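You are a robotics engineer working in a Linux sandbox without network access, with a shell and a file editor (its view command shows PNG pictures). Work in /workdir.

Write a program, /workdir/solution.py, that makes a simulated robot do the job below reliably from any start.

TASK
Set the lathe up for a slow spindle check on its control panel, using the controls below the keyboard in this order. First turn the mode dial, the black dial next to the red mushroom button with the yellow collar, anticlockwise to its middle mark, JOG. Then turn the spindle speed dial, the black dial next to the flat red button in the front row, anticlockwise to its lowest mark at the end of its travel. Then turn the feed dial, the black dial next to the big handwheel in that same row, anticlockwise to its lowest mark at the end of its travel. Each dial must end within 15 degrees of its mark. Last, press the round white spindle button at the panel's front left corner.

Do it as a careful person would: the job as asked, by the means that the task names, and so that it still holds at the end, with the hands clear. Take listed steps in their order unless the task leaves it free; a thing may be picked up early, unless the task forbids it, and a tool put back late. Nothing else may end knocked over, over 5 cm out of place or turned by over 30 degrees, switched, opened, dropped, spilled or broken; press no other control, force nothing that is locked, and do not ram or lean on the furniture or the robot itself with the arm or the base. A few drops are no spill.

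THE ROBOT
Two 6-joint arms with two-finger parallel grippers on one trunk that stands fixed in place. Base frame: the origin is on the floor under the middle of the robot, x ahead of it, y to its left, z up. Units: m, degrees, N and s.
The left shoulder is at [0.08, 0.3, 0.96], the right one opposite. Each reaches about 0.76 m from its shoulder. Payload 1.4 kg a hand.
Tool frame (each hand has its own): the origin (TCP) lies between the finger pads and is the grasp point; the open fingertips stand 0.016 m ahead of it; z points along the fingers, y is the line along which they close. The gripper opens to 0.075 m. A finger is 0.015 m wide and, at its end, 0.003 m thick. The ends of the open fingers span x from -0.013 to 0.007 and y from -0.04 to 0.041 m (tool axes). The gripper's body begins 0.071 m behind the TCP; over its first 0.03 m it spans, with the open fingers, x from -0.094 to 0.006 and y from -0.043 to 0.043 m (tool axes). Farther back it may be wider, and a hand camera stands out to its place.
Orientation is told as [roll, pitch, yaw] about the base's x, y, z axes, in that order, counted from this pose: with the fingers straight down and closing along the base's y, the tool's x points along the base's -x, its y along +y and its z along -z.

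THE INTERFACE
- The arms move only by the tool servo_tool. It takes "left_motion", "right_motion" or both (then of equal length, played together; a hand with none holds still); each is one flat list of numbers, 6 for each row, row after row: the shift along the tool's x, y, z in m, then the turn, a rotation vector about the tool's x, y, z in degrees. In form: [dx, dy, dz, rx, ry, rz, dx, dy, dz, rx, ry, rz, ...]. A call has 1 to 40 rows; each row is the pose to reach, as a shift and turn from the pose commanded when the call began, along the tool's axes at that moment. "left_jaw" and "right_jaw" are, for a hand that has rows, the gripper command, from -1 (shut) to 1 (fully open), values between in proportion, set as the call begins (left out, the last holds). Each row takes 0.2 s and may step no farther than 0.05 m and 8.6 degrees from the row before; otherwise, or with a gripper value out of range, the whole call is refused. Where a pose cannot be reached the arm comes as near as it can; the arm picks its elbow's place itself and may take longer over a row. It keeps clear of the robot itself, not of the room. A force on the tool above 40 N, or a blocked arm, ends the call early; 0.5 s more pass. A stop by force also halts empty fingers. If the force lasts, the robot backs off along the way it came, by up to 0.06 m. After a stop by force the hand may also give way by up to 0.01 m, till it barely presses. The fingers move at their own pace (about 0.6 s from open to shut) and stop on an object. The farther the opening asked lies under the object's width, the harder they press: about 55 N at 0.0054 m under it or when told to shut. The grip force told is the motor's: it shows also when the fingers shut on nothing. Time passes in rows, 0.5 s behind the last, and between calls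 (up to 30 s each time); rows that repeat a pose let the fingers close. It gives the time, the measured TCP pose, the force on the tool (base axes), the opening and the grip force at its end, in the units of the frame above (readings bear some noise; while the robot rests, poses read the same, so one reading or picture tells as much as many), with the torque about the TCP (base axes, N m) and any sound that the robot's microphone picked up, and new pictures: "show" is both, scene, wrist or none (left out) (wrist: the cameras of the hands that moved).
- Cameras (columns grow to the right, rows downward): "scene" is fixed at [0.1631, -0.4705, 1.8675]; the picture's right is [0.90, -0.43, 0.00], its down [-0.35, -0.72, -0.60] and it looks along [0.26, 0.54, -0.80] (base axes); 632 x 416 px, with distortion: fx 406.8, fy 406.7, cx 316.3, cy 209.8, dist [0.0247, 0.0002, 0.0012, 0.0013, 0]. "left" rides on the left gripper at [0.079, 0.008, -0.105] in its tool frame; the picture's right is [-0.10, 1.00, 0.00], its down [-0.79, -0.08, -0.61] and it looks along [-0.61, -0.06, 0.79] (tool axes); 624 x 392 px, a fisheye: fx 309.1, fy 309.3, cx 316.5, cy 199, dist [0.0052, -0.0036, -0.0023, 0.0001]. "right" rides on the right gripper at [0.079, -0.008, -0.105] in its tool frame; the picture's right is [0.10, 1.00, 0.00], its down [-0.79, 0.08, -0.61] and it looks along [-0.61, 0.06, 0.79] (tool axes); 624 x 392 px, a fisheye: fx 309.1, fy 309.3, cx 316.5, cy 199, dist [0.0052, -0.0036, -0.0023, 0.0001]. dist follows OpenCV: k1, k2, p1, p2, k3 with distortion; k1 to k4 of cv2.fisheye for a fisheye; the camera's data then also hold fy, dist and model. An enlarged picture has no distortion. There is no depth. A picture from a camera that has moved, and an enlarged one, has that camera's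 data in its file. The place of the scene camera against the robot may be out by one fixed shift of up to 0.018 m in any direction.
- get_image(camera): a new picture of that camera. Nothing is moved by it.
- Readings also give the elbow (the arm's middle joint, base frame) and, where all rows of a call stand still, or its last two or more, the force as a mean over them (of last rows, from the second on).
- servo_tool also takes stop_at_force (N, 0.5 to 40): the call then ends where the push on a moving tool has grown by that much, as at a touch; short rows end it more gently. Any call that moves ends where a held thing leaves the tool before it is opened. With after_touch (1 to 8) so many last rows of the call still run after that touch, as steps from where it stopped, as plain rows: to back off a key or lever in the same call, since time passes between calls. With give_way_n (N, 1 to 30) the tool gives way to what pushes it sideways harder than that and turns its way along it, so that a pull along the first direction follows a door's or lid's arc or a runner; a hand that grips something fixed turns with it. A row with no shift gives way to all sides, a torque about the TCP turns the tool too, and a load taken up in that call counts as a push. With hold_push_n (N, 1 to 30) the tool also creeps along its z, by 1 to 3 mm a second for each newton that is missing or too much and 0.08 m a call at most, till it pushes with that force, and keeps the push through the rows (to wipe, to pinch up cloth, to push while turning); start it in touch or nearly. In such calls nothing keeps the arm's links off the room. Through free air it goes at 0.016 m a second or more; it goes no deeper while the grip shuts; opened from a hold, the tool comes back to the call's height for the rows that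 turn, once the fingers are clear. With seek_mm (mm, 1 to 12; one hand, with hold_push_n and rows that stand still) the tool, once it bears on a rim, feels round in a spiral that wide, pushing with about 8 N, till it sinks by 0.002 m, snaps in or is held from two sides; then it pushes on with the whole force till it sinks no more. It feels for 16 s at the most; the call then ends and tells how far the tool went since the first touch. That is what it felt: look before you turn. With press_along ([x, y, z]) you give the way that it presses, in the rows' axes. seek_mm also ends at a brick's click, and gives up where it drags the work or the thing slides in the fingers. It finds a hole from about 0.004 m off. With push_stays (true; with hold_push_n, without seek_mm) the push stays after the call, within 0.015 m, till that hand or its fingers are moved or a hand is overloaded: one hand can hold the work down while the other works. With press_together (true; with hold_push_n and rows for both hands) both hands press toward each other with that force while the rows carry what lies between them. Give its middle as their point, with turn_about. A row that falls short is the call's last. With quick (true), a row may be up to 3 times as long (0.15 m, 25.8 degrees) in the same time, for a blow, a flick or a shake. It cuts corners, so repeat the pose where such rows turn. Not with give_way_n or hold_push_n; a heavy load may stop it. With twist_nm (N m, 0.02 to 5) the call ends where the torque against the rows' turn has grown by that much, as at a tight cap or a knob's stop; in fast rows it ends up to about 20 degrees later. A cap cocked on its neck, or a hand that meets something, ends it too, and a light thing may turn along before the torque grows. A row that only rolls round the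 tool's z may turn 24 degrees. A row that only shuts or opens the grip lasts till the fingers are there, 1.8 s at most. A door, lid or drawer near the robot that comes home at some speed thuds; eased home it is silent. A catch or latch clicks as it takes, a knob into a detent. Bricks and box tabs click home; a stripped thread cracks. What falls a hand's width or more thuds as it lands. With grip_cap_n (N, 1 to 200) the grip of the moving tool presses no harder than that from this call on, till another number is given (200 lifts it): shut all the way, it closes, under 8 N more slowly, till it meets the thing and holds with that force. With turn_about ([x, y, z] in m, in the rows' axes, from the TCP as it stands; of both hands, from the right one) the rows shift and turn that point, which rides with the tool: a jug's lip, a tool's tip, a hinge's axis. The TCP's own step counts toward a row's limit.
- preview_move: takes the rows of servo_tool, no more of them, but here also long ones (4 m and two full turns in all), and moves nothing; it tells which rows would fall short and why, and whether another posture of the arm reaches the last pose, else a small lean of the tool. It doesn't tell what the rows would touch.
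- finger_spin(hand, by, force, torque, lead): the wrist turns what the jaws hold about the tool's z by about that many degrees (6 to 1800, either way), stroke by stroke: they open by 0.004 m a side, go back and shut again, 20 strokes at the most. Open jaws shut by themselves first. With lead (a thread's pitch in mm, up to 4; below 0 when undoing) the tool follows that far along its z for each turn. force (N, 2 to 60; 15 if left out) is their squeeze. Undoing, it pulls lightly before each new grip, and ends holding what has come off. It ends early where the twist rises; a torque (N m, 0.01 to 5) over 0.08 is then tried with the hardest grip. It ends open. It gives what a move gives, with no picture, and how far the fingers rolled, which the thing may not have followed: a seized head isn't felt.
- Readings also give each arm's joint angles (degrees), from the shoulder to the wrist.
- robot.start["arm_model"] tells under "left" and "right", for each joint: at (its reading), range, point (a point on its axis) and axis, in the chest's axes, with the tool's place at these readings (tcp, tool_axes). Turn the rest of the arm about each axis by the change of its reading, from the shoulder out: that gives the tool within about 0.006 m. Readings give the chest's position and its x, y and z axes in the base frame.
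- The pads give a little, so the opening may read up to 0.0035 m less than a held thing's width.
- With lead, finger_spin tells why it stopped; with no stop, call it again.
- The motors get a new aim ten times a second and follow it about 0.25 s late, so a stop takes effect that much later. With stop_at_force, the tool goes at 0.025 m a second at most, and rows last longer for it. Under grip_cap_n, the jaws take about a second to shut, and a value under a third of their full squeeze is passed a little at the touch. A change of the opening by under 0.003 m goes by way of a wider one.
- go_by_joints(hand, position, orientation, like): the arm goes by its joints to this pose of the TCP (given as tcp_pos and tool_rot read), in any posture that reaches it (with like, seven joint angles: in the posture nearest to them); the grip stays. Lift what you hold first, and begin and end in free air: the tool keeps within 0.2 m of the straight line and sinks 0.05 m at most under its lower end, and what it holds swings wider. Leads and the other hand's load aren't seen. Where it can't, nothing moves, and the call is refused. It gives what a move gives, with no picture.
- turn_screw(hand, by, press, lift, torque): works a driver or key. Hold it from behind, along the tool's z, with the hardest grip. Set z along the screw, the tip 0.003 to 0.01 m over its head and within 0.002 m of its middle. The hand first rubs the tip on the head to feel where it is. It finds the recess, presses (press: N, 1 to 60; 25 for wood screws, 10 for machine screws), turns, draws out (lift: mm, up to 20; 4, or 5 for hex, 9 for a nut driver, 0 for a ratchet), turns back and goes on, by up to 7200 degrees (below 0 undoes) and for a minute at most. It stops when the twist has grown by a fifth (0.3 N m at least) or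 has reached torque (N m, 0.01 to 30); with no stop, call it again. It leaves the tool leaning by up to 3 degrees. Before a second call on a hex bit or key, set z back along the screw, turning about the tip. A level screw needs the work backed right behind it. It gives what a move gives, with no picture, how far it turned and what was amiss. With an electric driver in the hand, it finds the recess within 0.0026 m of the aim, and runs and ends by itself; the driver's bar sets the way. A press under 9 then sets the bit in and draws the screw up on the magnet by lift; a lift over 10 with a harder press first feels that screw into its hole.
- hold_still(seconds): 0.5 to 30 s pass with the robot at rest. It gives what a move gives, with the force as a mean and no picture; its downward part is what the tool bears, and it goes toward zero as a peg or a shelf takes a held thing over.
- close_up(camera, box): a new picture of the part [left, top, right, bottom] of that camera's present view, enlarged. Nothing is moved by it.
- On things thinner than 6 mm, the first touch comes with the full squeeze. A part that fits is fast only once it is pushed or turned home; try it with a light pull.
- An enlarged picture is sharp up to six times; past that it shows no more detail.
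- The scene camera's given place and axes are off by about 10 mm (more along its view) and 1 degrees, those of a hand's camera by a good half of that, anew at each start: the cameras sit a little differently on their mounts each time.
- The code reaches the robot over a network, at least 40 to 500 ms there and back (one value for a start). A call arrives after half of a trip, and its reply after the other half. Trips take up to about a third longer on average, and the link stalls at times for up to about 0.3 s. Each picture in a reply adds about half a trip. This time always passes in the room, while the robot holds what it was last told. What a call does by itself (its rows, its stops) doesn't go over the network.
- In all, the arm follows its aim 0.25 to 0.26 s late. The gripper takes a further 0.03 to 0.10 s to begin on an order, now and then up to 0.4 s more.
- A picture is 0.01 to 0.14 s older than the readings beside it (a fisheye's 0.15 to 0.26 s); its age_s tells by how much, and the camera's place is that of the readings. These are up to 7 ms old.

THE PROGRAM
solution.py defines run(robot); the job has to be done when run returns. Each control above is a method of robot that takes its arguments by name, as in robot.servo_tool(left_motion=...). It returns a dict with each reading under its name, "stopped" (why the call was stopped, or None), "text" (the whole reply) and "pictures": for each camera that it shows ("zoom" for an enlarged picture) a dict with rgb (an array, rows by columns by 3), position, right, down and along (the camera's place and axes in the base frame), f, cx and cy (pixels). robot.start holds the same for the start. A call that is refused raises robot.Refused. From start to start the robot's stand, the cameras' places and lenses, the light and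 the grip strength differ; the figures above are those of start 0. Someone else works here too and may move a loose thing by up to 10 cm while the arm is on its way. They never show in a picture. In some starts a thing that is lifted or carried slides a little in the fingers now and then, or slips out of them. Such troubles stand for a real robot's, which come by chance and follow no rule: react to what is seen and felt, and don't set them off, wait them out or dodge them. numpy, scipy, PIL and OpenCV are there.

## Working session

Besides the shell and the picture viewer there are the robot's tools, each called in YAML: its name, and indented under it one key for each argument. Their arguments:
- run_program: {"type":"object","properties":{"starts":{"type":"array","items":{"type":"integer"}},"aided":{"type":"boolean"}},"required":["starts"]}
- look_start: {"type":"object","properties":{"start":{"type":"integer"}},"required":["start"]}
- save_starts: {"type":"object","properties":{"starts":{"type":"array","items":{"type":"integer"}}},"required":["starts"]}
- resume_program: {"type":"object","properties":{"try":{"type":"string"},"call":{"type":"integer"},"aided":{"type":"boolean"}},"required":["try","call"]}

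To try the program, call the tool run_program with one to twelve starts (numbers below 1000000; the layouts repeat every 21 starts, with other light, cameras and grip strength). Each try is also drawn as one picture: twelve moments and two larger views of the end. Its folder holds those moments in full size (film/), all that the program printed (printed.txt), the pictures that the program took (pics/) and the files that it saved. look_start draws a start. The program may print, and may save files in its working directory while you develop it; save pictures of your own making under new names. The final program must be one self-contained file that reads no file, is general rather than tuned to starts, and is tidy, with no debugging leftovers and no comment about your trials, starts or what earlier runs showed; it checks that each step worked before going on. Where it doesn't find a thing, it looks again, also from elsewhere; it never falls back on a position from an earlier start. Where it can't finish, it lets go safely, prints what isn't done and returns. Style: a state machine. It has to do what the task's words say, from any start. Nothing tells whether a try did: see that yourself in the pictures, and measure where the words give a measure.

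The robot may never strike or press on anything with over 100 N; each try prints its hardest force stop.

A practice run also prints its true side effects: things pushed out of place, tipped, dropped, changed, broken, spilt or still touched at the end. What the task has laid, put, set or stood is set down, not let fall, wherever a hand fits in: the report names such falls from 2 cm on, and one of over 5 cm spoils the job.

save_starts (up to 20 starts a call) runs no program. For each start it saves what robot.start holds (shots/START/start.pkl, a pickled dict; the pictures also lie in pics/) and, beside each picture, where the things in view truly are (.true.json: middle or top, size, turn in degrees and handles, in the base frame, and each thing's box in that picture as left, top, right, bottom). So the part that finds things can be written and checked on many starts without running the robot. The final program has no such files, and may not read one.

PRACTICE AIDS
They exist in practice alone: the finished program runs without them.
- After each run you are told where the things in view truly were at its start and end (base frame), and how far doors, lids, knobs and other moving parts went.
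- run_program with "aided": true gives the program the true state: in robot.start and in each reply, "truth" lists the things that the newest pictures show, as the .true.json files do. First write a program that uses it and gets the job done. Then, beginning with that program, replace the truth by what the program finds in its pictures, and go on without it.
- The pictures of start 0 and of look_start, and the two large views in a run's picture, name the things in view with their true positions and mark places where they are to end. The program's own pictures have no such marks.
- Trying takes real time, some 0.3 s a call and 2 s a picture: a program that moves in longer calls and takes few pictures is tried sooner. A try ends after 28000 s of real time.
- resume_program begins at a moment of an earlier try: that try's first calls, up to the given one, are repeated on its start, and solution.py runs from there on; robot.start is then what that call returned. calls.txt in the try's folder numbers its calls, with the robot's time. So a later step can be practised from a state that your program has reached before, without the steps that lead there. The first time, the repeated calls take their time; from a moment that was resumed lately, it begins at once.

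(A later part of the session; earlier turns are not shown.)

run_program:
  starts: [42,43,44,45,46,47,48,49,50,51,52,53]

```text
start 42: the program ran to its end; ended at 271 s after 151 calls; force stops 0; side effects: none; picture: runs/019_start42/film.png
truly, at the start (base frame, m): mode dial middle [0.594, 0.03, 1.147], turned to 120.0 degrees (shut 0.0, open 120.0); spindle speed dial middle [0.552, -0.035, 1.121], turned to 120.0 degrees (shut 0.0, open 120.0); feed dial middle [0.567, -0.101, 1.12], turned to 60.0 degrees (shut 0.0, open 120.0); spindle button middle [0.523, 0.084, 1.113], slid to -0.0 (shut 0.0, open 0.003); ink pad middle [0.378, -0.449, 0.728], turned -45.0 degrees; route card middle [0.247, -0.361, 0.72], turned -37.0 degrees; marker pen middle [0.216, -0.491, 0.729], turned -51.0 degrees; jog handwheel middle [0.593, -0.173, 1.122], turned to 0.0 degrees (shut 0.0, open 360.0); air gun middle [0.706, -0.239, 1.03], turned 14.0 degrees; white wiper cloth middle [0.491, -0.601, 0.723], its own corners [[0.332, -0.615, 0.725], [0.498, -0.756, 0.723], [0.641, -0.589, 0.724], [0.476, -0.448, 0.723]], 100% lying open; air gun trigger middle [0.705, -0.239, 1.055], turned to -0.0 degrees (shut 0.0, open 5.0); cycle start button middle [0.648, -0.235, 1.133], slid to -0.0 (shut 0.0, open 0.003); emergency stop middle [0.567, 0.093, 1.152], slid to 0.0 (shut 0.0, open 0.007); feed hold button middle [0.538, 0.026, 1.113], slid to -0.0 (shut 0.0, open 0.003); work lamp switch middle [0.65, -0.173, 1.15], turned to 90.0 degrees (shut 0.0, open 90.0); chuck button middle [0.719, -0.298, 1.115], slid to -0.0 (shut 0.0, open 0.003)
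truly, at the end (base frame, m): mode dial middle [0.594, 0.03, 1.147], turned to 60.4 degrees (shut 0.0, open 120.0); spindle speed dial middle [0.552, -0.035, 1.121], turned to 0.4 degrees (shut 0.0, open 120.0); feed dial middle [0.567, -0.101, 1.12], turned to 0.7 degrees (shut 0.0, open 120.0); spindle button middle [0.523, 0.084, 1.113], slid to -0.0 (shut 0.0, open 0.003); jog handwheel middle [0.593, -0.173, 1.122], turned to 0.0 degrees (shut 0.0, open 360.0); emergency stop middle [0.567, 0.093, 1.152], slid to 0.0 (shut 0.0, open 0.007); cycle start button middle [0.648, -0.235, 1.133], slid to -0.0 (shut 0.0, open 0.003); work lamp switch middle [0.65, -0.173, 1.15], turned to 90.0 degrees (shut 0.0, open 90.0); feed hold button middle [0.538, 0.026, 1.113], slid to -0.0 (shut 0.0, open 0.003); jog step dial middle [0.631, -0.098, 1.15], turned to 0.0 degrees (shut 0.0, open 90.0); chuck button middle [0.719, -0.298, 1.115], slid to -0.0 (shut 0.0, open 0.003); air gun trigger middle [0.705, -0.239, 1.055], turned to -0.0 degrees (shut 0.0, open 5.0); air gun middle [0.706, -0.239, 1.03], turned 14.0 degrees; reset button middle [0.76, -0.288, 1.135], slid to -0.0 (shut 0.0, open 0.003)
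truly, parts that move: mode dial turns from 0 (shut) to 120 (open) degrees: 120 at the start, 60.4 to 120 on the way, 60.4 at the end; spindle speed dial turns from 0 (shut) to 120 (open) degrees: 120 at the start, 0.4 to 120 on the way, 0.4 at the end; feed dial turns from 0 (shut) to 120 (open) degrees: 60 at the start, 0.6 to 60 on the way, 0.7 at the end; spindle button slides from 0 (shut) to 3 (open) mm: -0 at the start, -0 to 3 on the way, -0 at the end; jog handwheel turns from 0 (shut) to 360 (open) degrees: 0 at the start, 0 to 0 on the way, 0 at the end; air gun trigger turns from 0 (shut) to 5 (open) degrees: -0 at the start, -0 to -0 on the way, -0 at the end; cycle start button slides from 0 (shut) to 3 (open) mm: -0 at the start, -0 to -0 on the way, -0 at the end; emergency stop slides from 0 (shut) to 7 (open) mm: 0 at the start, 0 to 0 on the way, 0 at the end
The mode dial is at its mark, within 1 degrees.
The speed dial is at its mark, within 0 degrees.
The feed dial is at its mark, within 1 degrees.
The spindle button is pressed.
The lathe is set up for the spindle check.

start 43: the program ran to its end; ended at 262 s after 153 calls; force stops 0; side effects: none; picture: runs/019_start43/film.png
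truly, at the start (base frame, m): mode dial middle [0.63, -0.005, 1.147], turned to 120.0 degrees (shut 0.0, open 120.0); spindle speed dial middle [0.587, -0.07, 1.121], turned to 120.0 degrees (shut 0.0, open 120.0); feed dial middle [0.602, -0.136, 1.12], turned to 60.0 degrees (shut 0.0, open 120.0); spindle button middle [0.559, 0.049, 1.113], slid to -0.0 (shut 0.0, open 0.003); route card middle [0.283, -0.396, 0.72], turned -37.0 degrees; ink pad middle [0.413, -0.485, 0.728], turned -45.0 degrees; marker pen middle [0.251, -0.527, 0.729], turned -51.0 degrees; jog handwheel middle [0.628, -0.208, 1.122], turned to 0.0 degrees (shut 0.0, open 360.0); air gun middle [0.742, -0.274, 1.03], turned 14.0 degrees; cycle start button middle [0.684, -0.27, 1.133], slid to -0.0 (shut 0.0, open 0.003); air gun trigger middle [0.741, -0.275, 1.055], turned to -0.0 degrees (shut 0.0, open 5.0); white wiper cloth middle [0.526, -0.636, 0.723], its own corners [[0.368, -0.65, 0.725], [0.533, -0.791, 0.723], [0.677, -0.624, 0.724], [0.511, -0.483, 0.723]], 100% lying open; work lamp switch middle [0.686, -0.208, 1.15], turned to 90.0 degrees (shut 0.0, open 90.0); feed hold button middle [0.573, -0.009, 1.113], slid to -0.0 (shut 0.0, open 0.003); emergency stop middle [0.602, 0.058, 1.152], slid to 0.0 (shut 0.0, open 0.007); jog step dial middle [0.667, -0.133, 1.15], turned to 0.0 degrees (shut 0.0, open 90.0)
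truly, at the end (base frame, m): mode dial middle [0.63, -0.005, 1.147], turned to 60.5 degrees (shut 0.0, open 120.0); spindle speed dial middle [0.587, -0.07, 1.121], turned to 0.0 degrees (shut 0.0, open 120.0); feed dial middle [0.602, -0.136, 1.12], turned to 0.1 degrees (shut 0.0, open 120.0); spindle button middle [0.559, 0.049, 1.113], slid to -0.0 (shut 0.0, open 0.003); jog handwheel middle [0.628, -0.208, 1.122], turned to 0.0 degrees (shut 0.0, open 360.0); cycle start button middle [0.684, -0.27, 1.133], slid to -0.0 (shut 0.0, open 0.003); emergency stop middle [0.602, 0.058, 1.152], slid to 0.0 (shut 0.0, open 0.007); work lamp switch middle [0.686, -0.208, 1.15], turned to 90.0 degrees (shut 0.0, open 90.0); jog step dial middle [0.667, -0.133, 1.15], turned to 0.0 degrees (shut 0.0, open 90.0); feed hold button middle [0.573, -0.009, 1.113], slid to -0.0 (shut 0.0, open 0.003); chuck button middle [0.754, -0.334, 1.115], slid to -0.0 (shut 0.0, open 0.003); air gun trigger middle [0.741, -0.275, 1.055], turned to -0.0 degrees (shut 0.0, open 5.0); air gun middle [0.742, -0.274, 1.03], turned 14.0 degrees
truly, parts that move: mode dial turns from 0 (shut) to 120 (open) degrees: 120 at the start, 60.5 to 120 on the way, 60.5 at the end; spindle speed dial turns from 0 (shut) to 120 (open) degrees: 120 at the start, 0 to 120 on the way, 0 at the end; feed dial turns from 0 (shut) to 120 (open) degrees: 60 at the start, 0.1 to 61.2 on the way, 0.1 at the end; spindle button slides from 0 (shut) to 3 (open) mm: -0 at the start, -0 to 3 on the way, -0 at the end; jog handwheel turns from 0 (shut) to 360 (open) degrees: 0 at the start, 0 to 0 on the way, 0 at the end; cycle start button slides from 0 (shut) to 3 (open) mm: -0 at the start, -0 to -0 on the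 way, -0 at the end; air gun trigger turns from 0 (shut) to 5 (open) degrees: -0 at the start, -0 to -0 on the way, -0 at the end; work lamp switch turns from 0 (shut) to 90 (open) degrees: 90 at the start, 90 to 90 on the way, 90 at the end
The mode dial is at its mark, within 0 degrees.
The speed dial is at its mark, within 0 degrees.
The feed dial is at its mark, within 0 degrees.
The spindle button is pressed.
The lathe is set up for the spindle check.

start 44: the program ran to its end; ended at 237 s after 153 calls; force stops 0; side effects: none; picture: runs/019_start44/film.png
truly, at the start (base frame, m): mode dial middle [0.63, 0.065, 1.147], turned to 120.0 degrees (shut 0.0, open 120.0); spindle speed dial middle [0.587, 0.001, 1.121], turned to 120.0 degrees (shut 0.0, open 120.0); feed dial middle [0.602, -0.066, 1.12], turned to 60.0 degrees (shut 0.0, open 120.0); spindle button middle [0.559, 0.119, 1.113], slid to -0.0 (shut 0.0, open 0.003); route card middle [0.283, -0.325, 0.72], turned -37.0 degrees; ink pad middle [0.413, -0.414, 0.728], turned -45.0 degrees; marker pen middle [0.251, -0.456, 0.729], turned -51.0 degrees; white wiper cloth middle [0.526, -0.565, 0.723], its own corners [[0.368, -0.58, 0.725], [0.533, -0.721, 0.723], [0.677, -0.554, 0.724], [0.511, -0.413, 0.723]], 100% lying open; jog handwheel middle [0.628, -0.137, 1.122], turned to 0.0 degrees (shut 0.0, open 360.0); feed hold button middle [0.573, 0.061, 1.113], slid to -0.0 (shut 0.0, open 0.003); work tray middle [0.166, -0.541, 0.731], turned -45.0 degrees; emergency stop middle [0.602, 0.128, 1.152], slid to 0.0 (shut 0.0, open 0.007); air gun middle [0.742, -0.203, 1.03], turned 14.0 degrees; cycle start button middle [0.684, -0.2, 1.133], slid to -0.0 (shut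 0.0, open 0.003); air gun trigger middle [0.741, -0.204, 1.055], turned to -0.0 degrees (shut 0.0, open 5.0); work lamp switch middle [0.686, -0.137, 1.15], turned to 90.0 degrees (shut 0.0, open 90.0)
truly, at the end (base frame, m): mode dial middle [0.63, 0.065, 1.147], turned to 60.1 degrees (shut 0.0, open 120.0); spindle speed dial middle [0.587, 0.001, 1.121], turned to 0.1 degrees (shut 0.0, open 120.0); feed dial middle [0.602, -0.066, 1.12], turned to 0.4 degrees (shut 0.0, open 120.0); spindle button middle [0.559, 0.119, 1.113], slid to -0.0 (shut 0.0, open 0.003); emergency stop middle [0.602, 0.128, 1.152], slid to 0.0 (shut 0.0, open 0.007); jog handwheel middle [0.628, -0.137, 1.122], turned to 0.0 degrees (shut 0.0, open 360.0); feed hold button middle [0.573, 0.061, 1.113], slid to -0.0 (shut 0.0, open 0.003); cycle start button middle [0.684, -0.2, 1.133], slid to -0.0 (shut 0.0, open 0.003); work lamp switch middle [0.686, -0.137, 1.15], turned to 90.0 degrees (shut 0.0, open 90.0); jog step dial middle [0.667, -0.063, 1.15], turned to 0.0 degrees (shut 0.0, open 90.0); air gun trigger middle [0.741, -0.204, 1.055], turned to -0.0 degrees (shut 0.0, open 5.0); air gun middle [0.742, -0.203, 1.03], turned 14.0 degrees; reset button middle [0.795, -0.253, 1.135], slid to -0.0 (shut 0.0, open 0.003)
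truly, parts that move: mode dial turns from 0 (shut) to 120 (open) degrees: 120 at the start, 60.1 to 120 on the way, 60.1 at the end; spindle speed dial turns from 0 (shut) to 120 (open) degrees: 120 at the start, 0.1 to 120 on the way, 0.1 at the end; feed dial turns from 0 (shut) to 120 (open) degrees: 60 at the start, 0.4 to 60.7 on the way, 0.4 at the end; spindle button slides from 0 (shut) to 3 (open) mm: -0 at the start, -0 to 3 on the way, -0 at the end; jog handwheel turns from 0 (shut) to 360 (open) degrees: 0 at the start, 0 to 0 on the way, 0 at the end; feed hold button slides from 0 (shut) to 3 (open) mm: -0 at the start, -0 to -0 on the way, -0 at the end; emergency stop slides from 0 (shut) to 7 (open) mm: 0 at the start, 0 to 0 on the way, 0 at the end; cycle start button slides from 0 (shut) to 3 (open) mm: -0 at the start, -0 to -0 on the way, -0 at the end
The mode dial is at its mark, within 1 degrees.
The speed dial is at its mark, within 0 degrees.
The feed dial is at its mark, within 0 degrees.
The spindle button is pressed.
The lathe is set up for the spindle check.

start 45: the program ran to its end; ended at 233 s after 152 calls; force stops 0; side effects: none; picture: runs/019_start45/film.png
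truly, at the start (base frame, m): mode dial middle [0.594, 0.03, 1.147], turned to 120.0 degrees (shut 0.0, open 120.0); spindle speed dial middle [0.552, -0.035, 1.121], turned to 120.0 degrees (shut 0.0, open 120.0); feed dial middle [0.567, -0.101, 1.12], turned to 60.0 degrees (shut 0.0, open 120.0); spindle button middle [0.523, 0.084, 1.113], slid to -0.0 (shut 0.0, open 0.003); ink pad middle [0.378, -0.449, 0.728], turned -45.0 degrees; route card middle [0.247, -0.361, 0.72], turned -37.0 degrees; marker pen middle [0.216, -0.491, 0.729], turned -51.0 degrees; jog handwheel middle [0.593, -0.173, 1.122], turned to 0.0 degrees (shut 0.0, open 360.0); air gun middle [0.706, -0.239, 1.03], turned 14.0 degrees; white wiper cloth middle [0.491, -0.601, 0.723], its own corners [[0.332, -0.615, 0.725], [0.498, -0.756, 0.723], [0.641, -0.589, 0.724], [0.476, -0.448, 0.723]], 100% lying open; air gun trigger middle [0.705, -0.239, 1.055], turned to -0.0 degrees (shut 0.0, open 5.0); cycle start button middle [0.648, -0.235, 1.133], slid to -0.0 (shut 0.0, open 0.003); emergency stop middle [0.567, 0.093, 1.152], slid to 0.0 (shut 0.0, open 0.007); feed hold button middle [0.538, 0.026, 1.113], slid to -0.0 (shut 0.0, open 0.003); work lamp switch middle [0.65, -0.173, 1.15], turned to 90.0 degrees (shut 0.0, open 90.0); jog step dial middle [0.631, -0.098, 1.15], turned to 0.0 degrees (shut 0.0, open 90.0)
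truly, at the end (base frame, m): mode dial middle [0.594, 0.03, 1.147], turned to 60.2 degrees (shut 0.0, open 120.0); spindle speed dial middle [0.552, -0.035, 1.121], turned to 0.6 degrees (shut 0.0, open 120.0); feed dial middle [0.567, -0.101, 1.12], turned to 0.9 degrees (shut 0.0, open 120.0); spindle button middle [0.523, 0.084, 1.113], slid to -0.0 (shut 0.0, open 0.003); jog handwheel middle [0.593, -0.173, 1.122], turned to 0.0 degrees (shut 0.0, open 360.0); emergency stop middle [0.567, 0.093, 1.152], slid to 0.0 (shut 0.0, open 0.007); cycle start button middle [0.648, -0.235, 1.133], slid to -0.0 (shut 0.0, open 0.003); work lamp switch middle [0.65, -0.173, 1.15], turned to 90.0 degrees (shut 0.0, open 90.0); feed hold button middle [0.538, 0.026, 1.113], slid to -0.0 (shut 0.0, open 0.003); jog step dial middle [0.631, -0.098, 1.15], turned to 0.0 degrees (shut 0.0, open 90.0); air gun trigger middle [0.705, -0.239, 1.055], turned to -0.0 degrees (shut 0.0, open 5.0); air gun middle [0.706, -0.239, 1.03], turned 14.0 degrees
truly, parts that move: mode dial turns from 0 (shut) to 120 (open) degrees: 120 at the start, 60.2 to 120 on the way, 60.2 at the end; spindle speed dial turns from 0 (shut) to 120 (open) degrees: 120 at the start, 0.6 to 120 on the way, 0.6 at the end; feed dial turns from 0 (shut) to 120 (open) degrees: 60 at the start, 0.9 to 60.2 on the way, 0.9 at the end; spindle button slides from 0 (shut) to 3 (open) mm: -0 at the start, -0 to 3 on the way, -0 at the end; jog handwheel turns from 0 (shut) to 360 (open) degrees: 0 at the start, 0 to 0 on the way, 0 at the end; air gun trigger turns from 0 (shut) to 5 (open) degrees: -0 at the start, -0 to -0 on the way, -0 at the end; cycle start button slides from 0 (shut) to 3 (open) mm: -0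 at the start, -0 to -0 on the way, -0 at the end; emergency stop slides from 0 (shut) to 7 (open) mm: 0 at the start, 0 to 0 on the way, 0 at the end
The mode dial is at its mark, within 0 degrees.
The speed dial is at its mark, within 1 degrees.
The feed dial is at its mark, within 0 degrees.
The spindle button is pressed.
The lathe is set up for the spindle check.

start 46: the program ran to its end; ended at 258 s after 152 calls; force stops 0; side effects: none; picture: runs/019_start46/film.png
truly, at the start (base frame, m): mode dial middle [0.63, -0.005, 1.147], turned to 120.0 degrees (shut 0.0, open 120.0); spindle speed dial middle [0.587, -0.07, 1.121], turned to 120.0 degrees (shut 0.0, open 120.0); feed dial middle [0.602, -0.136, 1.12], turned to 60.0 degrees (shut 0.0, open 120.0); spindle button middle [0.559, 0.049, 1.113], slid to -0.0 (shut 0.0, open 0.003); route card middle [0.283, -0.396, 0.72], turned -37.0 degrees; ink pad middle [0.413, -0.485, 0.728], turned -45.0 degrees; marker pen middle [0.251, -0.527, 0.729], turned -51.0 degrees; jog handwheel middle [0.628, -0.208, 1.122], turned to 0.0 degrees (shut 0.0, open 360.0); air gun middle [0.742, -0.274, 1.03], turned 14.0 degrees; cycle start button middle [0.684, -0.27, 1.133], slid to -0.0 (shut 0.0, open 0.003); air gun trigger middle [0.741, -0.275, 1.055], turned to -0.0 degrees (shut 0.0, open 5.0); white wiper cloth middle [0.526, -0.636, 0.723], its own corners [[0.368, -0.65, 0.725], [0.533, -0.791, 0.723], [0.677, -0.624, 0.724], [0.511, -0.483, 0.723]], 100% lying open; work lamp switch middle [0.686, -0.208, 1.15], turned to 90.0 degrees (shut 0.0, open 90.0); feed hold button middle [0.573, -0.009, 1.113], slid to -0.0 (shut 0.0, open 0.003); emergency stop middle [0.602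, 0.058, 1.152], slid to 0.0 (shut 0.0, open 0.007); jog step dial middle [0.667, -0.133, 1.15], turned to 0.0 degrees (shut 0.0, open 90.0)
truly, at the end (base frame, m): mode dial middle [0.63, -0.005, 1.147], turned to 60.3 degrees (shut 0.0, open 120.0); spindle speed dial middle [0.587, -0.07, 1.121], turned to 0.8 degrees (shut 0.0, open 120.0); feed dial middle [0.602, -0.136, 1.12], turned to 0.7 degrees (shut 0.0, open 120.0); spindle button middle [0.559, 0.049, 1.113], slid to -0.0 (shut 0.0, open 0.003); jog handwheel middle [0.628, -0.208, 1.122], turned to 0.0 degrees (shut 0.0, open 360.0); emergency stop middle [0.602, 0.058, 1.152], slid to 0.0 (shut 0.0, open 0.007); cycle start button middle [0.684, -0.27, 1.133], slid to -0.0 (shut 0.0, open 0.003); work lamp switch middle [0.686, -0.208, 1.15], turned to 90.0 degrees (shut 0.0, open 90.0); jog step dial middle [0.667, -0.133, 1.15], turned to 0.0 degrees (shut 0.0, open 90.0); feed hold button middle [0.573, -0.009, 1.113], slid to -0.0 (shut 0.0, open 0.003); chuck button middle [0.754, -0.334, 1.115], slid to -0.0 (shut 0.0, open 0.003); air gun trigger middle [0.741, -0.275, 1.055], turned to -0.0 degrees (shut 0.0, open 5.0); air gun middle [0.742, -0.274, 1.03], turned 14.0 degrees
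truly, parts that move: mode dial turns from 0 (shut) to 120 (open) degrees: 120 at the start, 60.3 to 120 on the way, 60.3 at the end; spindle speed dial turns from 0 (shut) to 120 (open) degrees: 120 at the start, 0.8 to 120 on the way, 0.8 at the end; feed dial turns from 0 (shut) to 120 (open) degrees: 60 at the start, 0.7 to 60.5 on the way, 0.7 at the end; spindle button slides from 0 (shut) to 3 (open) mm: -0 at the start, -0 to 3 on the way, -0 at the end; jog handwheel turns from 0 (shut) to 360 (open) degrees: 0 at the start, 0 to 0 on the way, 0 at the end; cycle start button slides from 0 (shut) to 3 (open) mm: -0 at the start, -0 to -0 on the way, -0 at the end; air gun trigger turns from 0 (shut) to 5 (open) degrees: -0 at the start, -0 to -0 on the way, -0 at the end; work lamp switch turns from 0 (shut) to 90 (open) degrees: 90 at the start, 90 to 90 on the way, 90 at the end
The mode dial is at its mark, within 0 degrees.
The speed dial is at its mark, within 0 degrees.
The feed dial is at its mark, within 1 degrees.
The spindle button is pressed.
The lathe is set up for the spindle check.

start 47: the program ran to its end; ended at 240 s after 151 calls; force stops 0; side effects: none; picture: runs/019_start47/film.png
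truly, at the start (base frame, m): mode dial middle [0.63, 0.065, 1.147], turned to 120.0 degrees (shut 0.0, open 120.0); spindle speed dial middle [0.587, 0.001, 1.121], turned to 120.0 degrees (shut 0.0, open 120.0); feed dial middle [0.602, -0.066, 1.12], turned to 60.0 degrees (shut 0.0, open 120.0); spindle button middle [0.559, 0.119, 1.113], slid to -0.0 (shut 0.0, open 0.003); route card middle [0.283, -0.325, 0.72], turned -37.0 degrees; ink pad middle [0.413, -0.414, 0.728], turned -45.0 degrees; marker pen middle [0.251, -0.456, 0.729], turned -51.0 degrees; metal sleeve middle [0.173, -0.513, 0.759], turned -45.0 degrees; white wiper cloth middle [0.526, -0.565, 0.723], its own corners [[0.368, -0.58, 0.725], [0.533, -0.721, 0.723], [0.677, -0.554, 0.724], [0.511, -0.413, 0.723]], 100% lying open; jog handwheel middle [0.628, -0.137, 1.122], turned to 0.0 degrees (shut 0.0, open 360.0); work tray middle [0.166, -0.541, 0.731], turned -45.0 degrees; feed hold button middle [0.573, 0.061, 1.113], slid to -0.0 (shut 0.0, open 0.003); emergency stop middle [0.602, 0.128, 1.152], slid to 0.0 (shut 0.0, open 0.007); air gun middle [0.742, -0.203, 1.03], turned 14.0 degrees; cycle start button middle [0.684, -0.2, 1.133], slid to -0.0 (shut 0.0, open 0.003); air gun trigger middle [0.741, -0.204, 1.055], turned to -0.0 degrees (shut 0.0, open 5.0)
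truly, at the end (base frame, m): mode dial middle [0.63, 0.065, 1.147], turned to 60.1 degrees (shut 0.0, open 120.0); spindle speed dial middle [0.587, 0.001, 1.121], turned to 1.0 degrees (shut 0.0, open 120.0); feed dial middle [0.602, -0.066, 1.12], turned to 0.9 degrees (shut 0.0, open 120.0); spindle button middle [0.559, 0.119, 1.113], slid to -0.0 (shut 0.0, open 0.003); emergency stop middle [0.602, 0.128, 1.152], slid to 0.0 (shut 0.0, open 0.007); jog handwheel middle [0.628, -0.137, 1.122], turned to 0.0 degrees (shut 0.0, open 360.0); feed hold button middle [0.573, 0.061, 1.113], slid to -0.0 (shut 0.0, open 0.003); cycle start button middle [0.684, -0.2, 1.133], slid to -0.0 (shut 0.0, open 0.003); work lamp switch middle [0.686, -0.137, 1.15], turned to 90.0 degrees (shut 0.0, open 90.0); jog step dial middle [0.667, -0.063, 1.15], turned to 0.0 degrees (shut 0.0, open 90.0); chuck button middle [0.754, -0.263, 1.115], slid to -0.0 (shut 0.0, open 0.003); air gun trigger middle [0.741, -0.204, 1.055], turned to -0.0 degrees (shut 0.0, open 5.0); air gun middle [0.742, -0.203, 1.03], turned 14.0 degrees
truly, parts that move: mode dial turns from 0 (shut) to 120 (open) degrees: 120 at the start, 60.1 to 120 on the way, 60.1 at the end; spindle speed dial turns from 0 (shut) to 120 (open) degrees: 120 at the start, 0.9 to 120 on the way, 1 at the end; feed dial turns from 0 (shut) to 120 (open) degrees: 60 at the start, 0.9 to 60 on the way, 0.9 at the end; spindle button slides from 0 (shut) to 3 (open) mm: -0 at the start, -0 to 3 on the way, -0 at the end; jog handwheel turns from 0 (shut) to 360 (open) degrees: 0 at the start, 0 to 0 on the way, 0 at the end; feed hold button slides from 0 (shut) to 3 (open) mm: -0 at the start, -0 to -0 on the way,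 -0 at the end; emergency stop slides from 0 (shut) to 7 (open) mm: 0 at the start, 0 to 0 on the way, 0 at the end; cycle start button slides from 0 (shut) to 3 (open) mm: -0 at the start, -0 to -0 on the way, -0 at the end
The mode dial is at its mark, within 1 degrees.
The speed dial is at its mark, within 1 degrees.
The feed dial is at its mark, within 1 degrees.
The spindle button is pressed.
The lathe is set up for the spindle check.

start 48: the program ran to its end; ended at 235 s after 152 calls; force stops 0; side effects: none; picture: runs/019_start48/film.png
truly, at the start (base frame, m): mode dial middle [0.594, 0.03, 1.147], turned to 120.0 degrees (shut 0.0, open 120.0); spindle speed dial middle [0.552, -0.035, 1.121], turned to 120.0 degrees (shut 0.0, open 120.0); feed dial middle [0.567, -0.101, 1.12], turned to 60.0 degrees (shut 0.0, open 120.0); spindle button middle [0.523, 0.084, 1.113], slid to -0.0 (shut 0.0, open 0.003); ink pad middle [0.378, -0.449, 0.728], turned -45.0 degrees; route card middle [0.247, -0.361, 0.72], turned -37.0 degrees; marker pen middle [0.216, -0.491, 0.729], turned -51.0 degrees; jog handwheel middle [0.593, -0.173, 1.122], turned to 0.0 degrees (shut 0.0, open 360.0); air gun middle [0.706, -0.239, 1.03], turned 14.0 degrees; white wiper cloth middle [0.491, -0.601, 0.723], its own corners [[0.332, -0.615, 0.725], [0.498, -0.756, 0.723], [0.641, -0.589, 0.724], [0.476, -0.448, 0.723]], 100% lying open; air gun trigger middle [0.705, -0.239, 1.055], turned to -0.0 degrees (shut 0.0, open 5.0); cycle start button middle [0.648, -0.235, 1.133], slid to -0.0 (shut 0.0, open 0.003); emergency stop middle [0.567, 0.093, 1.152], slid to 0.0 (shut 0.0, open 0.007); feed hold button middle [0.538, 0.026, 1.113],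 slid to -0.0 (shut 0.0, open 0.003); work lamp switch middle [0.65, -0.173, 1.15], turned to 90.0 degrees (shut 0.0, open 90.0); jog step dial middle [0.631, -0.098, 1.15], turned to 0.0 degrees (shut 0.0, open 90.0)
truly, at the end (base frame, m): mode dial middle [0.594, 0.03, 1.147], turned to 60.0 degrees (shut 0.0, open 120.0); spindle speed dial middle [0.552, -0.035, 1.121], turned to 0.8 degrees (shut 0.0, open 120.0); feed dial middle [0.567, -0.101, 1.12], turned to 1.0 degrees (shut 0.0, open 120.0); spindle button middle [0.523, 0.084, 1.113], slid to -0.0 (shut 0.0, open 0.003); emergency stop middle [0.567, 0.093, 1.152], slid to 0.0 (shut 0.0, open 0.007); jog handwheel middle [0.593, -0.173, 1.122], turned to 0.0 degrees (shut 0.0, open 360.0); cycle start button middle [0.648, -0.235, 1.133], slid to -0.0 (shut 0.0, open 0.003); work lamp switch middle [0.65, -0.173, 1.15], turned to 90.0 degrees (shut 0.0, open 90.0); feed hold button middle [0.538, 0.026, 1.113], slid to -0.0 (shut 0.0, open 0.003); jog step dial middle [0.631, -0.098, 1.15], turned to 0.0 degrees (shut 0.0, open 90.0); air gun trigger middle [0.705, -0.239, 1.055], turned to -0.0 degrees (shut 0.0, open 5.0); air gun middle [0.706, -0.239, 1.03], turned 14.0 degrees
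truly, parts that move: mode dial turns from 0 (shut) to 120 (open) degrees: 120 at the start, 60 to 120 on the way, 60 at the end; spindle speed dial turns from 0 (shut) to 120 (open) degrees: 120 at the start, 0.8 to 120 on the way, 0.8 at the end; feed dial turns from 0 (shut) to 120 (open) degrees: 60 at the start, 1 to 60.2 on the way, 1 at the end; spindle button slides from 0 (shut) to 3 (open) mm: -0 at the start, -0 to 3 on the way, -0 at the end; jog handwheel turns from 0 (shut) to 360 (open) degrees: 0 at the start, 0 to 0 on the way, 0 at the end; air gun trigger turns from 0 (shut) to 5 (open) degrees: -0 at the start, -0 to -0 on the way, -0 at the end; cycle start button slides from 0 (shut) to 3 (open) mm: -0 at the start, -0 to -0 on the way, -0 at the end; emergency stop slides from 0 (shut) to 7 (open) mm: 0 at the start, 0 to 0 on the way, 0 at the end
The mode dial is at its mark, within 1 degrees.
The speed dial is at its mark, within 1 degrees.
The feed dial is at its mark, within 1 degrees.
The spindle button is pressed.
The lathe is set up for the spindle check.

start 49: the program ran to its end; ended at 256 s after 149 calls; force stops 0; side effects: none; picture: runs/019_start49/film.png
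truly, at the start (base frame, m): mode dial middle [0.63, -0.005, 1.147], turned to 120.0 degrees (shut 0.0, open 120.0); spindle speed dial middle [0.587, -0.07, 1.121], turned to 120.0 degrees (shut 0.0, open 120.0); feed dial middle [0.602, -0.136, 1.12], turned to 60.0 degrees (shut 0.0, open 120.0); spindle button middle [0.559, 0.049, 1.113], slid to -0.0 (shut 0.0, open 0.003); route card middle [0.283, -0.396, 0.72], turned -37.0 degrees; ink pad middle [0.413, -0.485, 0.728], turned -45.0 degrees; marker pen middle [0.251, -0.527, 0.729], turned -51.0 degrees; jog handwheel middle [0.628, -0.208, 1.122], turned to 0.0 degrees (shut 0.0, open 360.0); air gun middle [0.742, -0.274, 1.03], turned 14.0 degrees; metal sleeve middle [0.173, -0.583, 0.759], turned -45.0 degrees; cycle start button middle [0.684, -0.27, 1.133], slid to -0.0 (shut 0.0, open 0.003); air gun trigger middle [0.741, -0.275, 1.055], turned to -0.0 degrees (shut 0.0, open 5.0); white wiper cloth middle [0.526, -0.636, 0.723], its own corners [[0.368, -0.65, 0.725], [0.533, -0.791, 0.723], [0.677, -0.624, 0.724], [0.511, -0.483, 0.723]], 100% lying open; work lamp switch middle [0.686, -0.208, 1.15], turned to 90.0 degrees (shut 0.0, open 90.0); feed hold button middle [0.573, -0.009, 1.113], slid to -0.0 (shut 0.0, open 0.003); emergency stop middle [0.602, 0.058, 1.152], slid to 0.0 (shut 0.0, open 0.007)
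truly, at the end (base frame, m): mode dial middle [0.63, -0.005, 1.147], turned to 60.9 degrees (shut 0.0, open 120.0); spindle speed dial middle [0.587, -0.07, 1.121], turned to 0.7 degrees (shut 0.0, open 120.0); feed dial middle [0.602, -0.136, 1.12], turned to 0.5 degrees (shut 0.0, open 120.0); spindle button middle [0.559, 0.049, 1.113], slid to -0.0 (shut 0.0, open 0.003); jog handwheel middle [0.628, -0.208, 1.122], turned to 0.0 degrees (shut 0.0, open 360.0); emergency stop middle [0.602, 0.058, 1.152], slid to 0.0 (shut 0.0, open 0.007); cycle start button middle [0.684, -0.27, 1.133], slid to -0.0 (shut 0.0, open 0.003); work lamp switch middle [0.686, -0.208, 1.15], turned to 90.0 degrees (shut 0.0, open 90.0); jog step dial middle [0.667, -0.133, 1.15], turned to 0.0 degrees (shut 0.0, open 90.0); feed hold button middle [0.573, -0.009, 1.113], slid to -0.0 (shut 0.0, open 0.003); air gun trigger middle [0.741, -0.275, 1.055], turned to -0.0 degrees (shut 0.0, open 5.0); air gun middle [0.742, -0.274, 1.03], turned 14.0 degrees
truly, parts that move: mode dial turns from 0 (shut) to 120 (open) degrees: 120 at the start, 60.9 to 120 on the way, 60.9 at the end; spindle speed dial turns from 0 (shut) to 120 (open) degrees: 120 at the start, 0.7 to 120 on the way, 0.7 at the end; feed dial turns from 0 (shut) to 120 (open) degrees: 60 at the start, 0.5 to 60 on the way, 0.5 at the end; spindle button slides from 0 (shut) to 3 (open) mm: -0 at the start, -0 to 3 on the way, -0 at the end; jog handwheel turns from 0 (shut) to 360 (open) degrees: 0 at the start, 0 to 0 on the way, 0 at the end; cycle start button slides from 0 (shut) to 3 (open) mm: -0 at the start, -0 to -0 on the way, -0 at the end; air gun trigger turns from 0 (shut) to 5 (open) degrees: -0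 at the start, -0 to -0 on the way, -0 at the end; work lamp switch turns from 0 (shut) to 90 (open) degrees: 90 at the start, 90 to 90 on the way, 90 at the end
The mode dial is at its mark, within 0 degrees.
The speed dial is at its mark, within 1 degrees.
The feed dial is at its mark, within 0 degrees.
The spindle button is pressed.
The lathe is set up for the spindle check.

start 50: the program ran to its end; ended at 241 s after 150 calls; force stops 0; side effects: none; picture: runs/019_start50/film.png
truly, at the start (base frame, m): mode dial middle [0.63, 0.065, 1.147], turned to 120.0 degrees (shut 0.0, open 120.0); spindle speed dial middle [0.587, 0.001, 1.121], turned to 120.0 degrees (shut 0.0, open 120.0); feed dial middle [0.602, -0.066, 1.12], turned to 60.0 degrees (shut 0.0, open 120.0); spindle button middle [0.559, 0.119, 1.113], slid to -0.0 (shut 0.0, open 0.003); route card middle [0.283, -0.325, 0.72], turned -37.0 degrees; ink pad middle [0.413, -0.414, 0.728], turned -45.0 degrees; marker pen middle [0.251, -0.456, 0.729], turned -51.0 degrees; metal sleeve middle [0.173, -0.513, 0.759], turned -45.0 degrees; white wiper cloth middle [0.526, -0.565, 0.723], its own corners [[0.368, -0.58, 0.725], [0.533, -0.721, 0.723], [0.677, -0.554, 0.724], [0.511, -0.413, 0.723]], 100% lying open; jog handwheel middle [0.628, -0.137, 1.122], turned to 0.0 degrees (shut 0.0, open 360.0); work tray middle [0.166, -0.541, 0.731], turned -45.0 degrees; feed hold button middle [0.573, 0.061, 1.113], slid to -0.0 (shut 0.0, open 0.003); emergency stop middle [0.602, 0.128, 1.152], slid to 0.0 (shut 0.0, open 0.007); air gun middle [0.742, -0.203, 1.03], turned 14.0 degrees; cycle start button middle [0.684, -0.2, 1.133], slid to -0.0 (shut 0.0, open 0.003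); air gun trigger middle [0.741, -0.204, 1.055], turned to -0.0 degrees (shut 0.0, open 5.0)
truly, at the end (base frame, m): mode dial middle [0.63, 0.065, 1.147], turned to 59.9 degrees (shut 0.0, open 120.0); spindle speed dial middle [0.587, 0.001, 1.121], turned to 0.3 degrees (shut 0.0, open 120.0); feed dial middle [0.602, -0.066, 1.12], turned to 0.9 degrees (shut 0.0, open 120.0); spindle button middle [0.559, 0.119, 1.113], slid to -0.0 (shut 0.0, open 0.003); emergency stop middle [0.602, 0.128, 1.152], slid to 0.0 (shut 0.0, open 0.007); jog handwheel middle [0.628, -0.137, 1.122], turned to 0.0 degrees (shut 0.0, open 360.0); feed hold button middle [0.573, 0.061, 1.113], slid to -0.0 (shut 0.0, open 0.003); cycle start button middle [0.684, -0.2, 1.133], slid to -0.0 (shut 0.0, open 0.003); work lamp switch middle [0.686, -0.137, 1.15], turned to 90.0 degrees (shut 0.0, open 90.0); jog step dial middle [0.667, -0.063, 1.15], turned to 0.0 degrees (shut 0.0, open 90.0); air gun trigger middle [0.741, -0.204, 1.055], turned to -0.0 degrees (shut 0.0, open 5.0); air gun middle [0.742, -0.203, 1.03], turned 14.0 degrees
truly, parts that move: mode dial turns from 0 (shut) to 120 (open) degrees: 120 at the start, 59.9 to 120 on the way, 59.9 at the end; spindle speed dial turns from 0 (shut) to 120 (open) degrees: 120 at the start, 0.3 to 120 on the way, 0.3 at the end; feed dial turns from 0 (shut) to 120 (open) degrees: 60 at the start, 0.9 to 60 on the way, 0.9 at the end; spindle button slides from 0 (shut) to 3 (open) mm: -0 at the start, -0 to 3 on the way, -0 at the end; jog handwheel turns from 0 (shut) to 360 (open) degrees: 0 at the start, 0 to 0 on the way, 0 at the end; feed hold button slides from 0 (shut) to 3 (open) mm: -0 at the start, -0 to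 -0 on the way, -0 at the end; emergency stop slides from 0 (shut) to 7 (open) mm: 0 at the start, 0 to 0 on the way, 0 at the end; cycle start button slides from 0 (shut) to 3 (open) mm: -0 at the start, -0 to -0 on the way, -0 at the end
The mode dial is at its mark, within 1 degrees.
The speed dial is at its mark, within 0 degrees.
The feed dial is at its mark, within 1 degrees.
The spindle button is pressed.
The lathe is set up for the spindle check.

start 51: the program ran to its end; ended at 254 s after 156 calls; force stops 0; side effects: none; picture: runs/019_start51/film.png
truly, at the start (base frame, m): mode dial middle [0.594, 0.03, 1.147], turned to 120.0 degrees (shut 0.0, open 120.0); spindle speed dial middle [0.552, -0.035, 1.121], turned to 120.0 degrees (shut 0.0, open 120.0); feed dial middle [0.567, -0.101, 1.12], turned to 60.0 degrees (shut 0.0, open 120.0); spindle button middle [0.523, 0.084, 1.113], slid to -0.0 (shut 0.0, open 0.003); ink pad middle [0.378, -0.449, 0.728], turned -45.0 degrees; route card middle [0.247, -0.361, 0.72], turned -37.0 degrees; marker pen middle [0.216, -0.491, 0.729], turned -51.0 degrees; jog handwheel middle [0.593, -0.173, 1.122], turned to 0.0 degrees (shut 0.0, open 360.0); air gun middle [0.706, -0.239, 1.03], turned 14.0 degrees; white wiper cloth middle [0.491, -0.601, 0.723], its own corners [[0.332, -0.615, 0.725], [0.498, -0.756, 0.723], [0.641, -0.589, 0.724], [0.476, -0.448, 0.723]], 100% lying open; air gun trigger middle [0.705, -0.239, 1.055], turned to -0.0 degrees (shut 0.0, open 5.0); cycle start button middle [0.648, -0.235, 1.133], slid to -0.0 (shut 0.0, open 0.003); emergency stop middle [0.567, 0.093, 1.152], slid to 0.0 (shut 0.0, open 0.007); feed hold button middle [0.538,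 0.026, 1.113], slid to -0.0 (shut 0.0, open 0.003); work lamp switch middle [0.65, -0.173, 1.15], turned to 90.0 degrees (shut 0.0, open 90.0); chuck button middle [0.719, -0.298, 1.115], slid to -0.0 (shut 0.0, open 0.003)
truly, at the end (base frame, m): mode dial middle [0.594, 0.03, 1.147], turned to 60.7 degrees (shut 0.0, open 120.0); spindle speed dial middle [0.552, -0.035, 1.121], turned to 0.8 degrees (shut 0.0, open 120.0); feed dial middle [0.567, -0.101, 1.12], turned to 0.3 degrees (shut 0.0, open 120.0); spindle button middle [0.523, 0.084, 1.113], slid to -0.0 (shut 0.0, open 0.003); jog handwheel middle [0.593, -0.173, 1.122], turned to 0.0 degrees (shut 0.0, open 360.0); emergency stop middle [0.567, 0.093, 1.152], slid to 0.0 (shut 0.0, open 0.007); cycle start button middle [0.648, -0.235, 1.133], slid to -0.0 (shut 0.0, open 0.003); work lamp switch middle [0.65, -0.173, 1.15], turned to 90.0 degrees (shut 0.0, open 90.0); feed hold button middle [0.538, 0.026, 1.113], slid to -0.0 (shut 0.0, open 0.003); jog step dial middle [0.631, -0.098, 1.15], turned to 0.0 degrees (shut 0.0, open 90.0); chuck button middle [0.719, -0.298, 1.115], slid to -0.0 (shut 0.0, open 0.003); air gun trigger middle [0.705, -0.239, 1.055], turned to -0.0 degrees (shut 0.0, open 5.0); air gun middle [0.706, -0.239, 1.03], turned 14.0 degrees; reset button middle [0.76, -0.288, 1.135], slid to -0.0 (shut 0.0, open 0.003)
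truly, parts that move: mode dial turns from 0 (shut) to 120 (open) degrees: 120 at the start, 60.7 to 120 on the way, 60.7 at the end; spindle speed dial turns from 0 (shut) to 120 (open) degrees: 120 at the start, 0.8 to 120 on the way, 0.8 at the end; feed dial turns from 0 (shut) to 120 (open) degrees: 60 at the start, 0.3 to 60 on the way, 0.3 at the end; spindle button slides from 0 (shut) to 3 (open) mm: -0 at the start, -0 to 3 on the way, -0 at the end; jog handwheel turns from 0 (shut) to 360 (open) degrees: 0 at the start, 0 to 0 on the way, 0 at the end; air gun trigger turns from 0 (shut) to 5 (open) degrees: -0 at the start, -0 to -0 on the way, -0 at the end; cycle start button slides from 0 (shut) to 3 (open) mm: -0 at the start, -0 to -0 on the way, -0 at the end; emergency stop slides from 0 (shut) to 7 (open) mm: 0 at the start, 0 to 0 on the way, 0 at the end
The mode dial is at its mark, within 1 degrees.
The speed dial is at its mark, within 0 degrees.
The feed dial is at its mark, within 0 degrees.
The spindle button is pressed.
The lathe is set up for the spindle check.

start 52: the program ran to its end; ended at 278 s after 150 calls; force stops 0; side effects: none; picture: runs/019_start52/film.png
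truly, at the start (base frame, m): mode dial middle [0.63, -0.005, 1.147], turned to 120.0 degrees (shut 0.0, open 120.0); spindle speed dial middle [0.587, -0.07, 1.121], turned to 120.0 degrees (shut 0.0, open 120.0); feed dial middle [0.602, -0.136, 1.12], turned to 60.0 degrees (shut 0.0, open 120.0); spindle button middle [0.559, 0.049, 1.113], slid to -0.0 (shut 0.0, open 0.003); route card middle [0.283, -0.396, 0.72], turned -37.0 degrees; ink pad middle [0.413, -0.485, 0.728], turned -45.0 degrees; marker pen middle [0.251, -0.527, 0.729], turned -51.0 degrees; jog handwheel middle [0.628, -0.208, 1.122], turned to 0.0 degrees (shut 0.0, open 360.0); air gun middle [0.742, -0.274, 1.03], turned 14.0 degrees; cycle start button middle [0.684, -0.27, 1.133], slid to -0.0 (shut 0.0, open 0.003); metal sleeve middle [0.173, -0.583, 0.759], turned -45.0 degrees; air gun trigger middle [0.741, -0.275, 1.055], turned to -0.0 degrees (shut 0.0, open 5.0); white wiper cloth middle [0.526, -0.636, 0.723], its own corners [[0.368, -0.65, 0.725], [0.533, -0.791, 0.723], [0.677, -0.624, 0.724], [0.511, -0.483, 0.723]], 100% lying open; work lamp switch middle [0.686, -0.208, 1.15], turned to 90.0 degrees (shut 0.0, open 90.0); feed hold button middle [0.573, -0.009, 1.113], slid to -0.0 (shut 0.0, open 0.003); emergency stop middle [0.602, 0.058, 1.152], slid to 0.0 (shut 0.0, open 0.007)
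truly, at the end (base frame, m): mode dial middle [0.63, -0.005, 1.147], turned to 60.0 degrees (shut 0.0, open 120.0); spindle speed dial middle [0.587, -0.07, 1.121], turned to 1.0 degrees (shut 0.0, open 120.0); feed dial middle [0.602, -0.136, 1.12], turned to 0.6 degrees (shut 0.0, open 120.0); spindle button middle [0.559, 0.049, 1.113], slid to -0.0 (shut 0.0, open 0.003); jog handwheel middle [0.628, -0.208, 1.122], turned to 0.0 degrees (shut 0.0, open 360.0); emergency stop middle [0.602, 0.058, 1.152], slid to 0.0 (shut 0.0, open 0.007); cycle start button middle [0.684, -0.27, 1.133], slid to -0.0 (shut 0.0, open 0.003); work lamp switch middle [0.686, -0.208, 1.15], turned to 90.0 degrees (shut 0.0, open 90.0); jog step dial middle [0.667, -0.133, 1.15], turned to 0.0 degrees (shut 0.0, open 90.0); feed hold button middle [0.573, -0.009, 1.113], slid to -0.0 (shut 0.0, open 0.003); air gun trigger middle [0.741, -0.275, 1.055], turned to -0.0 degrees (shut 0.0, open 5.0); air gun middle [0.742, -0.274, 1.03], turned 14.0 degrees
truly, parts that move: mode dial turns from 0 (shut) to 120 (open) degrees: 120 at the start, 60 to 120 on the way, 60 at the end; spindle speed dial turns from 0 (shut) to 120 (open) degrees: 120 at the start, 0.9 to 120 on the way, 1 at the end; feed dial turns from 0 (shut) to 120 (open) degrees: 60 at the start, 0.6 to 60 on the way, 0.6 at the end; spindle button slides from 0 (shut) to 3 (open) mm: -0 at the start, -0 to 3 on the way, -0 at the end; jog handwheel turns from 0 (shut) to 360 (open) degrees: 0 at the start, 0 to 0 on the way, 0 at the end; cycle start button slides from 0 (shut) to 3 (open) mm: -0 at the start, -0 to -0 on the way, -0 at the end; air gun trigger turns from 0 (shut) to 5 (open) degrees: -0 at the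 start, -0 to -0 on the way, -0 at the end; work lamp switch turns from 0 (shut) to 90 (open) degrees: 90 at the start, 90 to 90 on the way, 90 at the end
The mode dial is at its mark, within 0 degrees.
The speed dial is at its mark, within 1 degrees.
The feed dial is at its mark, within 0 degrees.
The spindle button is pressed.
The lathe is set up for the spindle check.

start 53: the program ran to its end; ended at 275 s after 152 calls; force stops 0; side effects: none; picture: runs/019_start53/film.png
truly, at the start (base frame, m): mode dial middle [0.63, 0.065, 1.147], turned to 120.0 degrees (shut 0.0, open 120.0); spindle speed dial middle [0.587, 0.001, 1.121], turned to 120.0 degrees (shut 0.0, open 120.0); feed dial middle [0.602, -0.066, 1.12], turned to 60.0 degrees (shut 0.0, open 120.0); spindle button middle [0.559, 0.119, 1.113], slid to -0.0 (shut 0.0, open 0.003); route card middle [0.283, -0.325, 0.72], turned -37.0 degrees; ink pad middle [0.413, -0.414, 0.728], turned -45.0 degrees; marker pen middle [0.251, -0.456, 0.729], turned -51.0 degrees; metal sleeve middle [0.173, -0.513, 0.759], turned -45.0 degrees; white wiper cloth middle [0.526, -0.565, 0.723], its own corners [[0.368, -0.58, 0.725], [0.533, -0.721, 0.723], [0.677, -0.554, 0.724], [0.511, -0.413, 0.723]], 100% lying open; jog handwheel middle [0.628, -0.137, 1.122], turned to 0.0 degrees (shut 0.0, open 360.0); feed hold button middle [0.573, 0.061, 1.113], slid to -0.0 (shut 0.0, open 0.003); work tray middle [0.166, -0.541, 0.731], turned -45.0 degrees; emergency stop middle [0.602, 0.128, 1.152], slid to 0.0 (shut 0.0, open 0.007); air gun middle [0.742, -0.203, 1.03], turned 14.0 degrees; cycle start button middle [0.684, -0.2, 1.133], slid to -0.0 (shut 0.0, open 0.003);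 air gun trigger middle [0.741, -0.204, 1.055], turned to -0.0 degrees (shut 0.0, open 5.0)
truly, at the end (base frame, m): mode dial middle [0.63, 0.065, 1.147], turned to 59.7 degrees (shut 0.0, open 120.0); spindle speed dial middle [0.587, 0.001, 1.121], turned to 0.8 degrees (shut 0.0, open 120.0); feed dial middle [0.602, -0.066, 1.12], turned to 0.2 degrees (shut 0.0, open 120.0); spindle button middle [0.559, 0.119, 1.113], slid to -0.0 (shut 0.0, open 0.003); emergency stop middle [0.602, 0.128, 1.152], slid to 0.0 (shut 0.0, open 0.007); jog handwheel middle [0.628, -0.137, 1.122], turned to 0.0 degrees (shut 0.0, open 360.0); feed hold button middle [0.573, 0.061, 1.113], slid to -0.0 (shut 0.0, open 0.003); cycle start button middle [0.684, -0.2, 1.133], slid to -0.0 (shut 0.0, open 0.003); work lamp switch middle [0.686, -0.137, 1.15], turned to 90.0 degrees (shut 0.0, open 90.0); jog step dial middle [0.667, -0.063, 1.15], turned to 0.0 degrees (shut 0.0, open 90.0); air gun trigger middle [0.741, -0.204, 1.055], turned to -0.0 degrees (shut 0.0, open 5.0); air gun middle [0.742, -0.203, 1.03], turned 14.0 degrees
truly, parts that move: mode dial turns from 0 (shut) to 120 (open) degrees: 120 at the start, 59.7 to 120 on the way, 59.7 at the end; spindle speed dial turns from 0 (shut) to 120 (open) degrees: 120 at the start, 0.8 to 120 on the way, 0.8 at the end; feed dial turns from 0 (shut) to 120 (open) degrees: 60 at the start, 0.2 to 61.2 on the way, 0.2 at the end; spindle button slides from 0 (shut) to 3 (open) mm: -0 at the start, -0 to 3 on the way, -0 at the end; jog handwheel turns from 0 (shut) to 360 (open) degrees: 0 at the start, 0 to 0 on the way, 0 at the end; feed hold button slides from 0 (shut) to 3 (open) mm: -0 at the start, -0 to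 -0 on the way, -0 at the end; emergency stop slides from 0 (shut) to 7 (open) mm: 0 at the start, 0 to 0 on the way, 0 at the end; cycle start button slides from 0 (shut) to 3 (open) mm: -0 at the start, -0 to -0 on the way, -0 at the end
The mode dial is at its mark, within 1 degrees.
The speed dial is at its mark, within 1 degrees.
The feed dial is at its mark, within 1 degrees.
The spindle button is pressed.
The lathe is set up for the spindle check.
```

```bash
cd /workdir; md5sum solution.py; wc -l solution.py; ls runs | tail -15; ls runs/019_start43
```

```text
0a58e9441c5646f9a3b7614c2681bdd8  solution.py
1003 solution.py
018_start13
018_start2
018_start9
019_start42
019_start43
019_start44
019_start45
019_start46
019_start47
019_start48
019_start49
019_start50
019_start51
019_start52
019_start53
calls.txt
film
film.png
pics
printed.txt
solution.py
```

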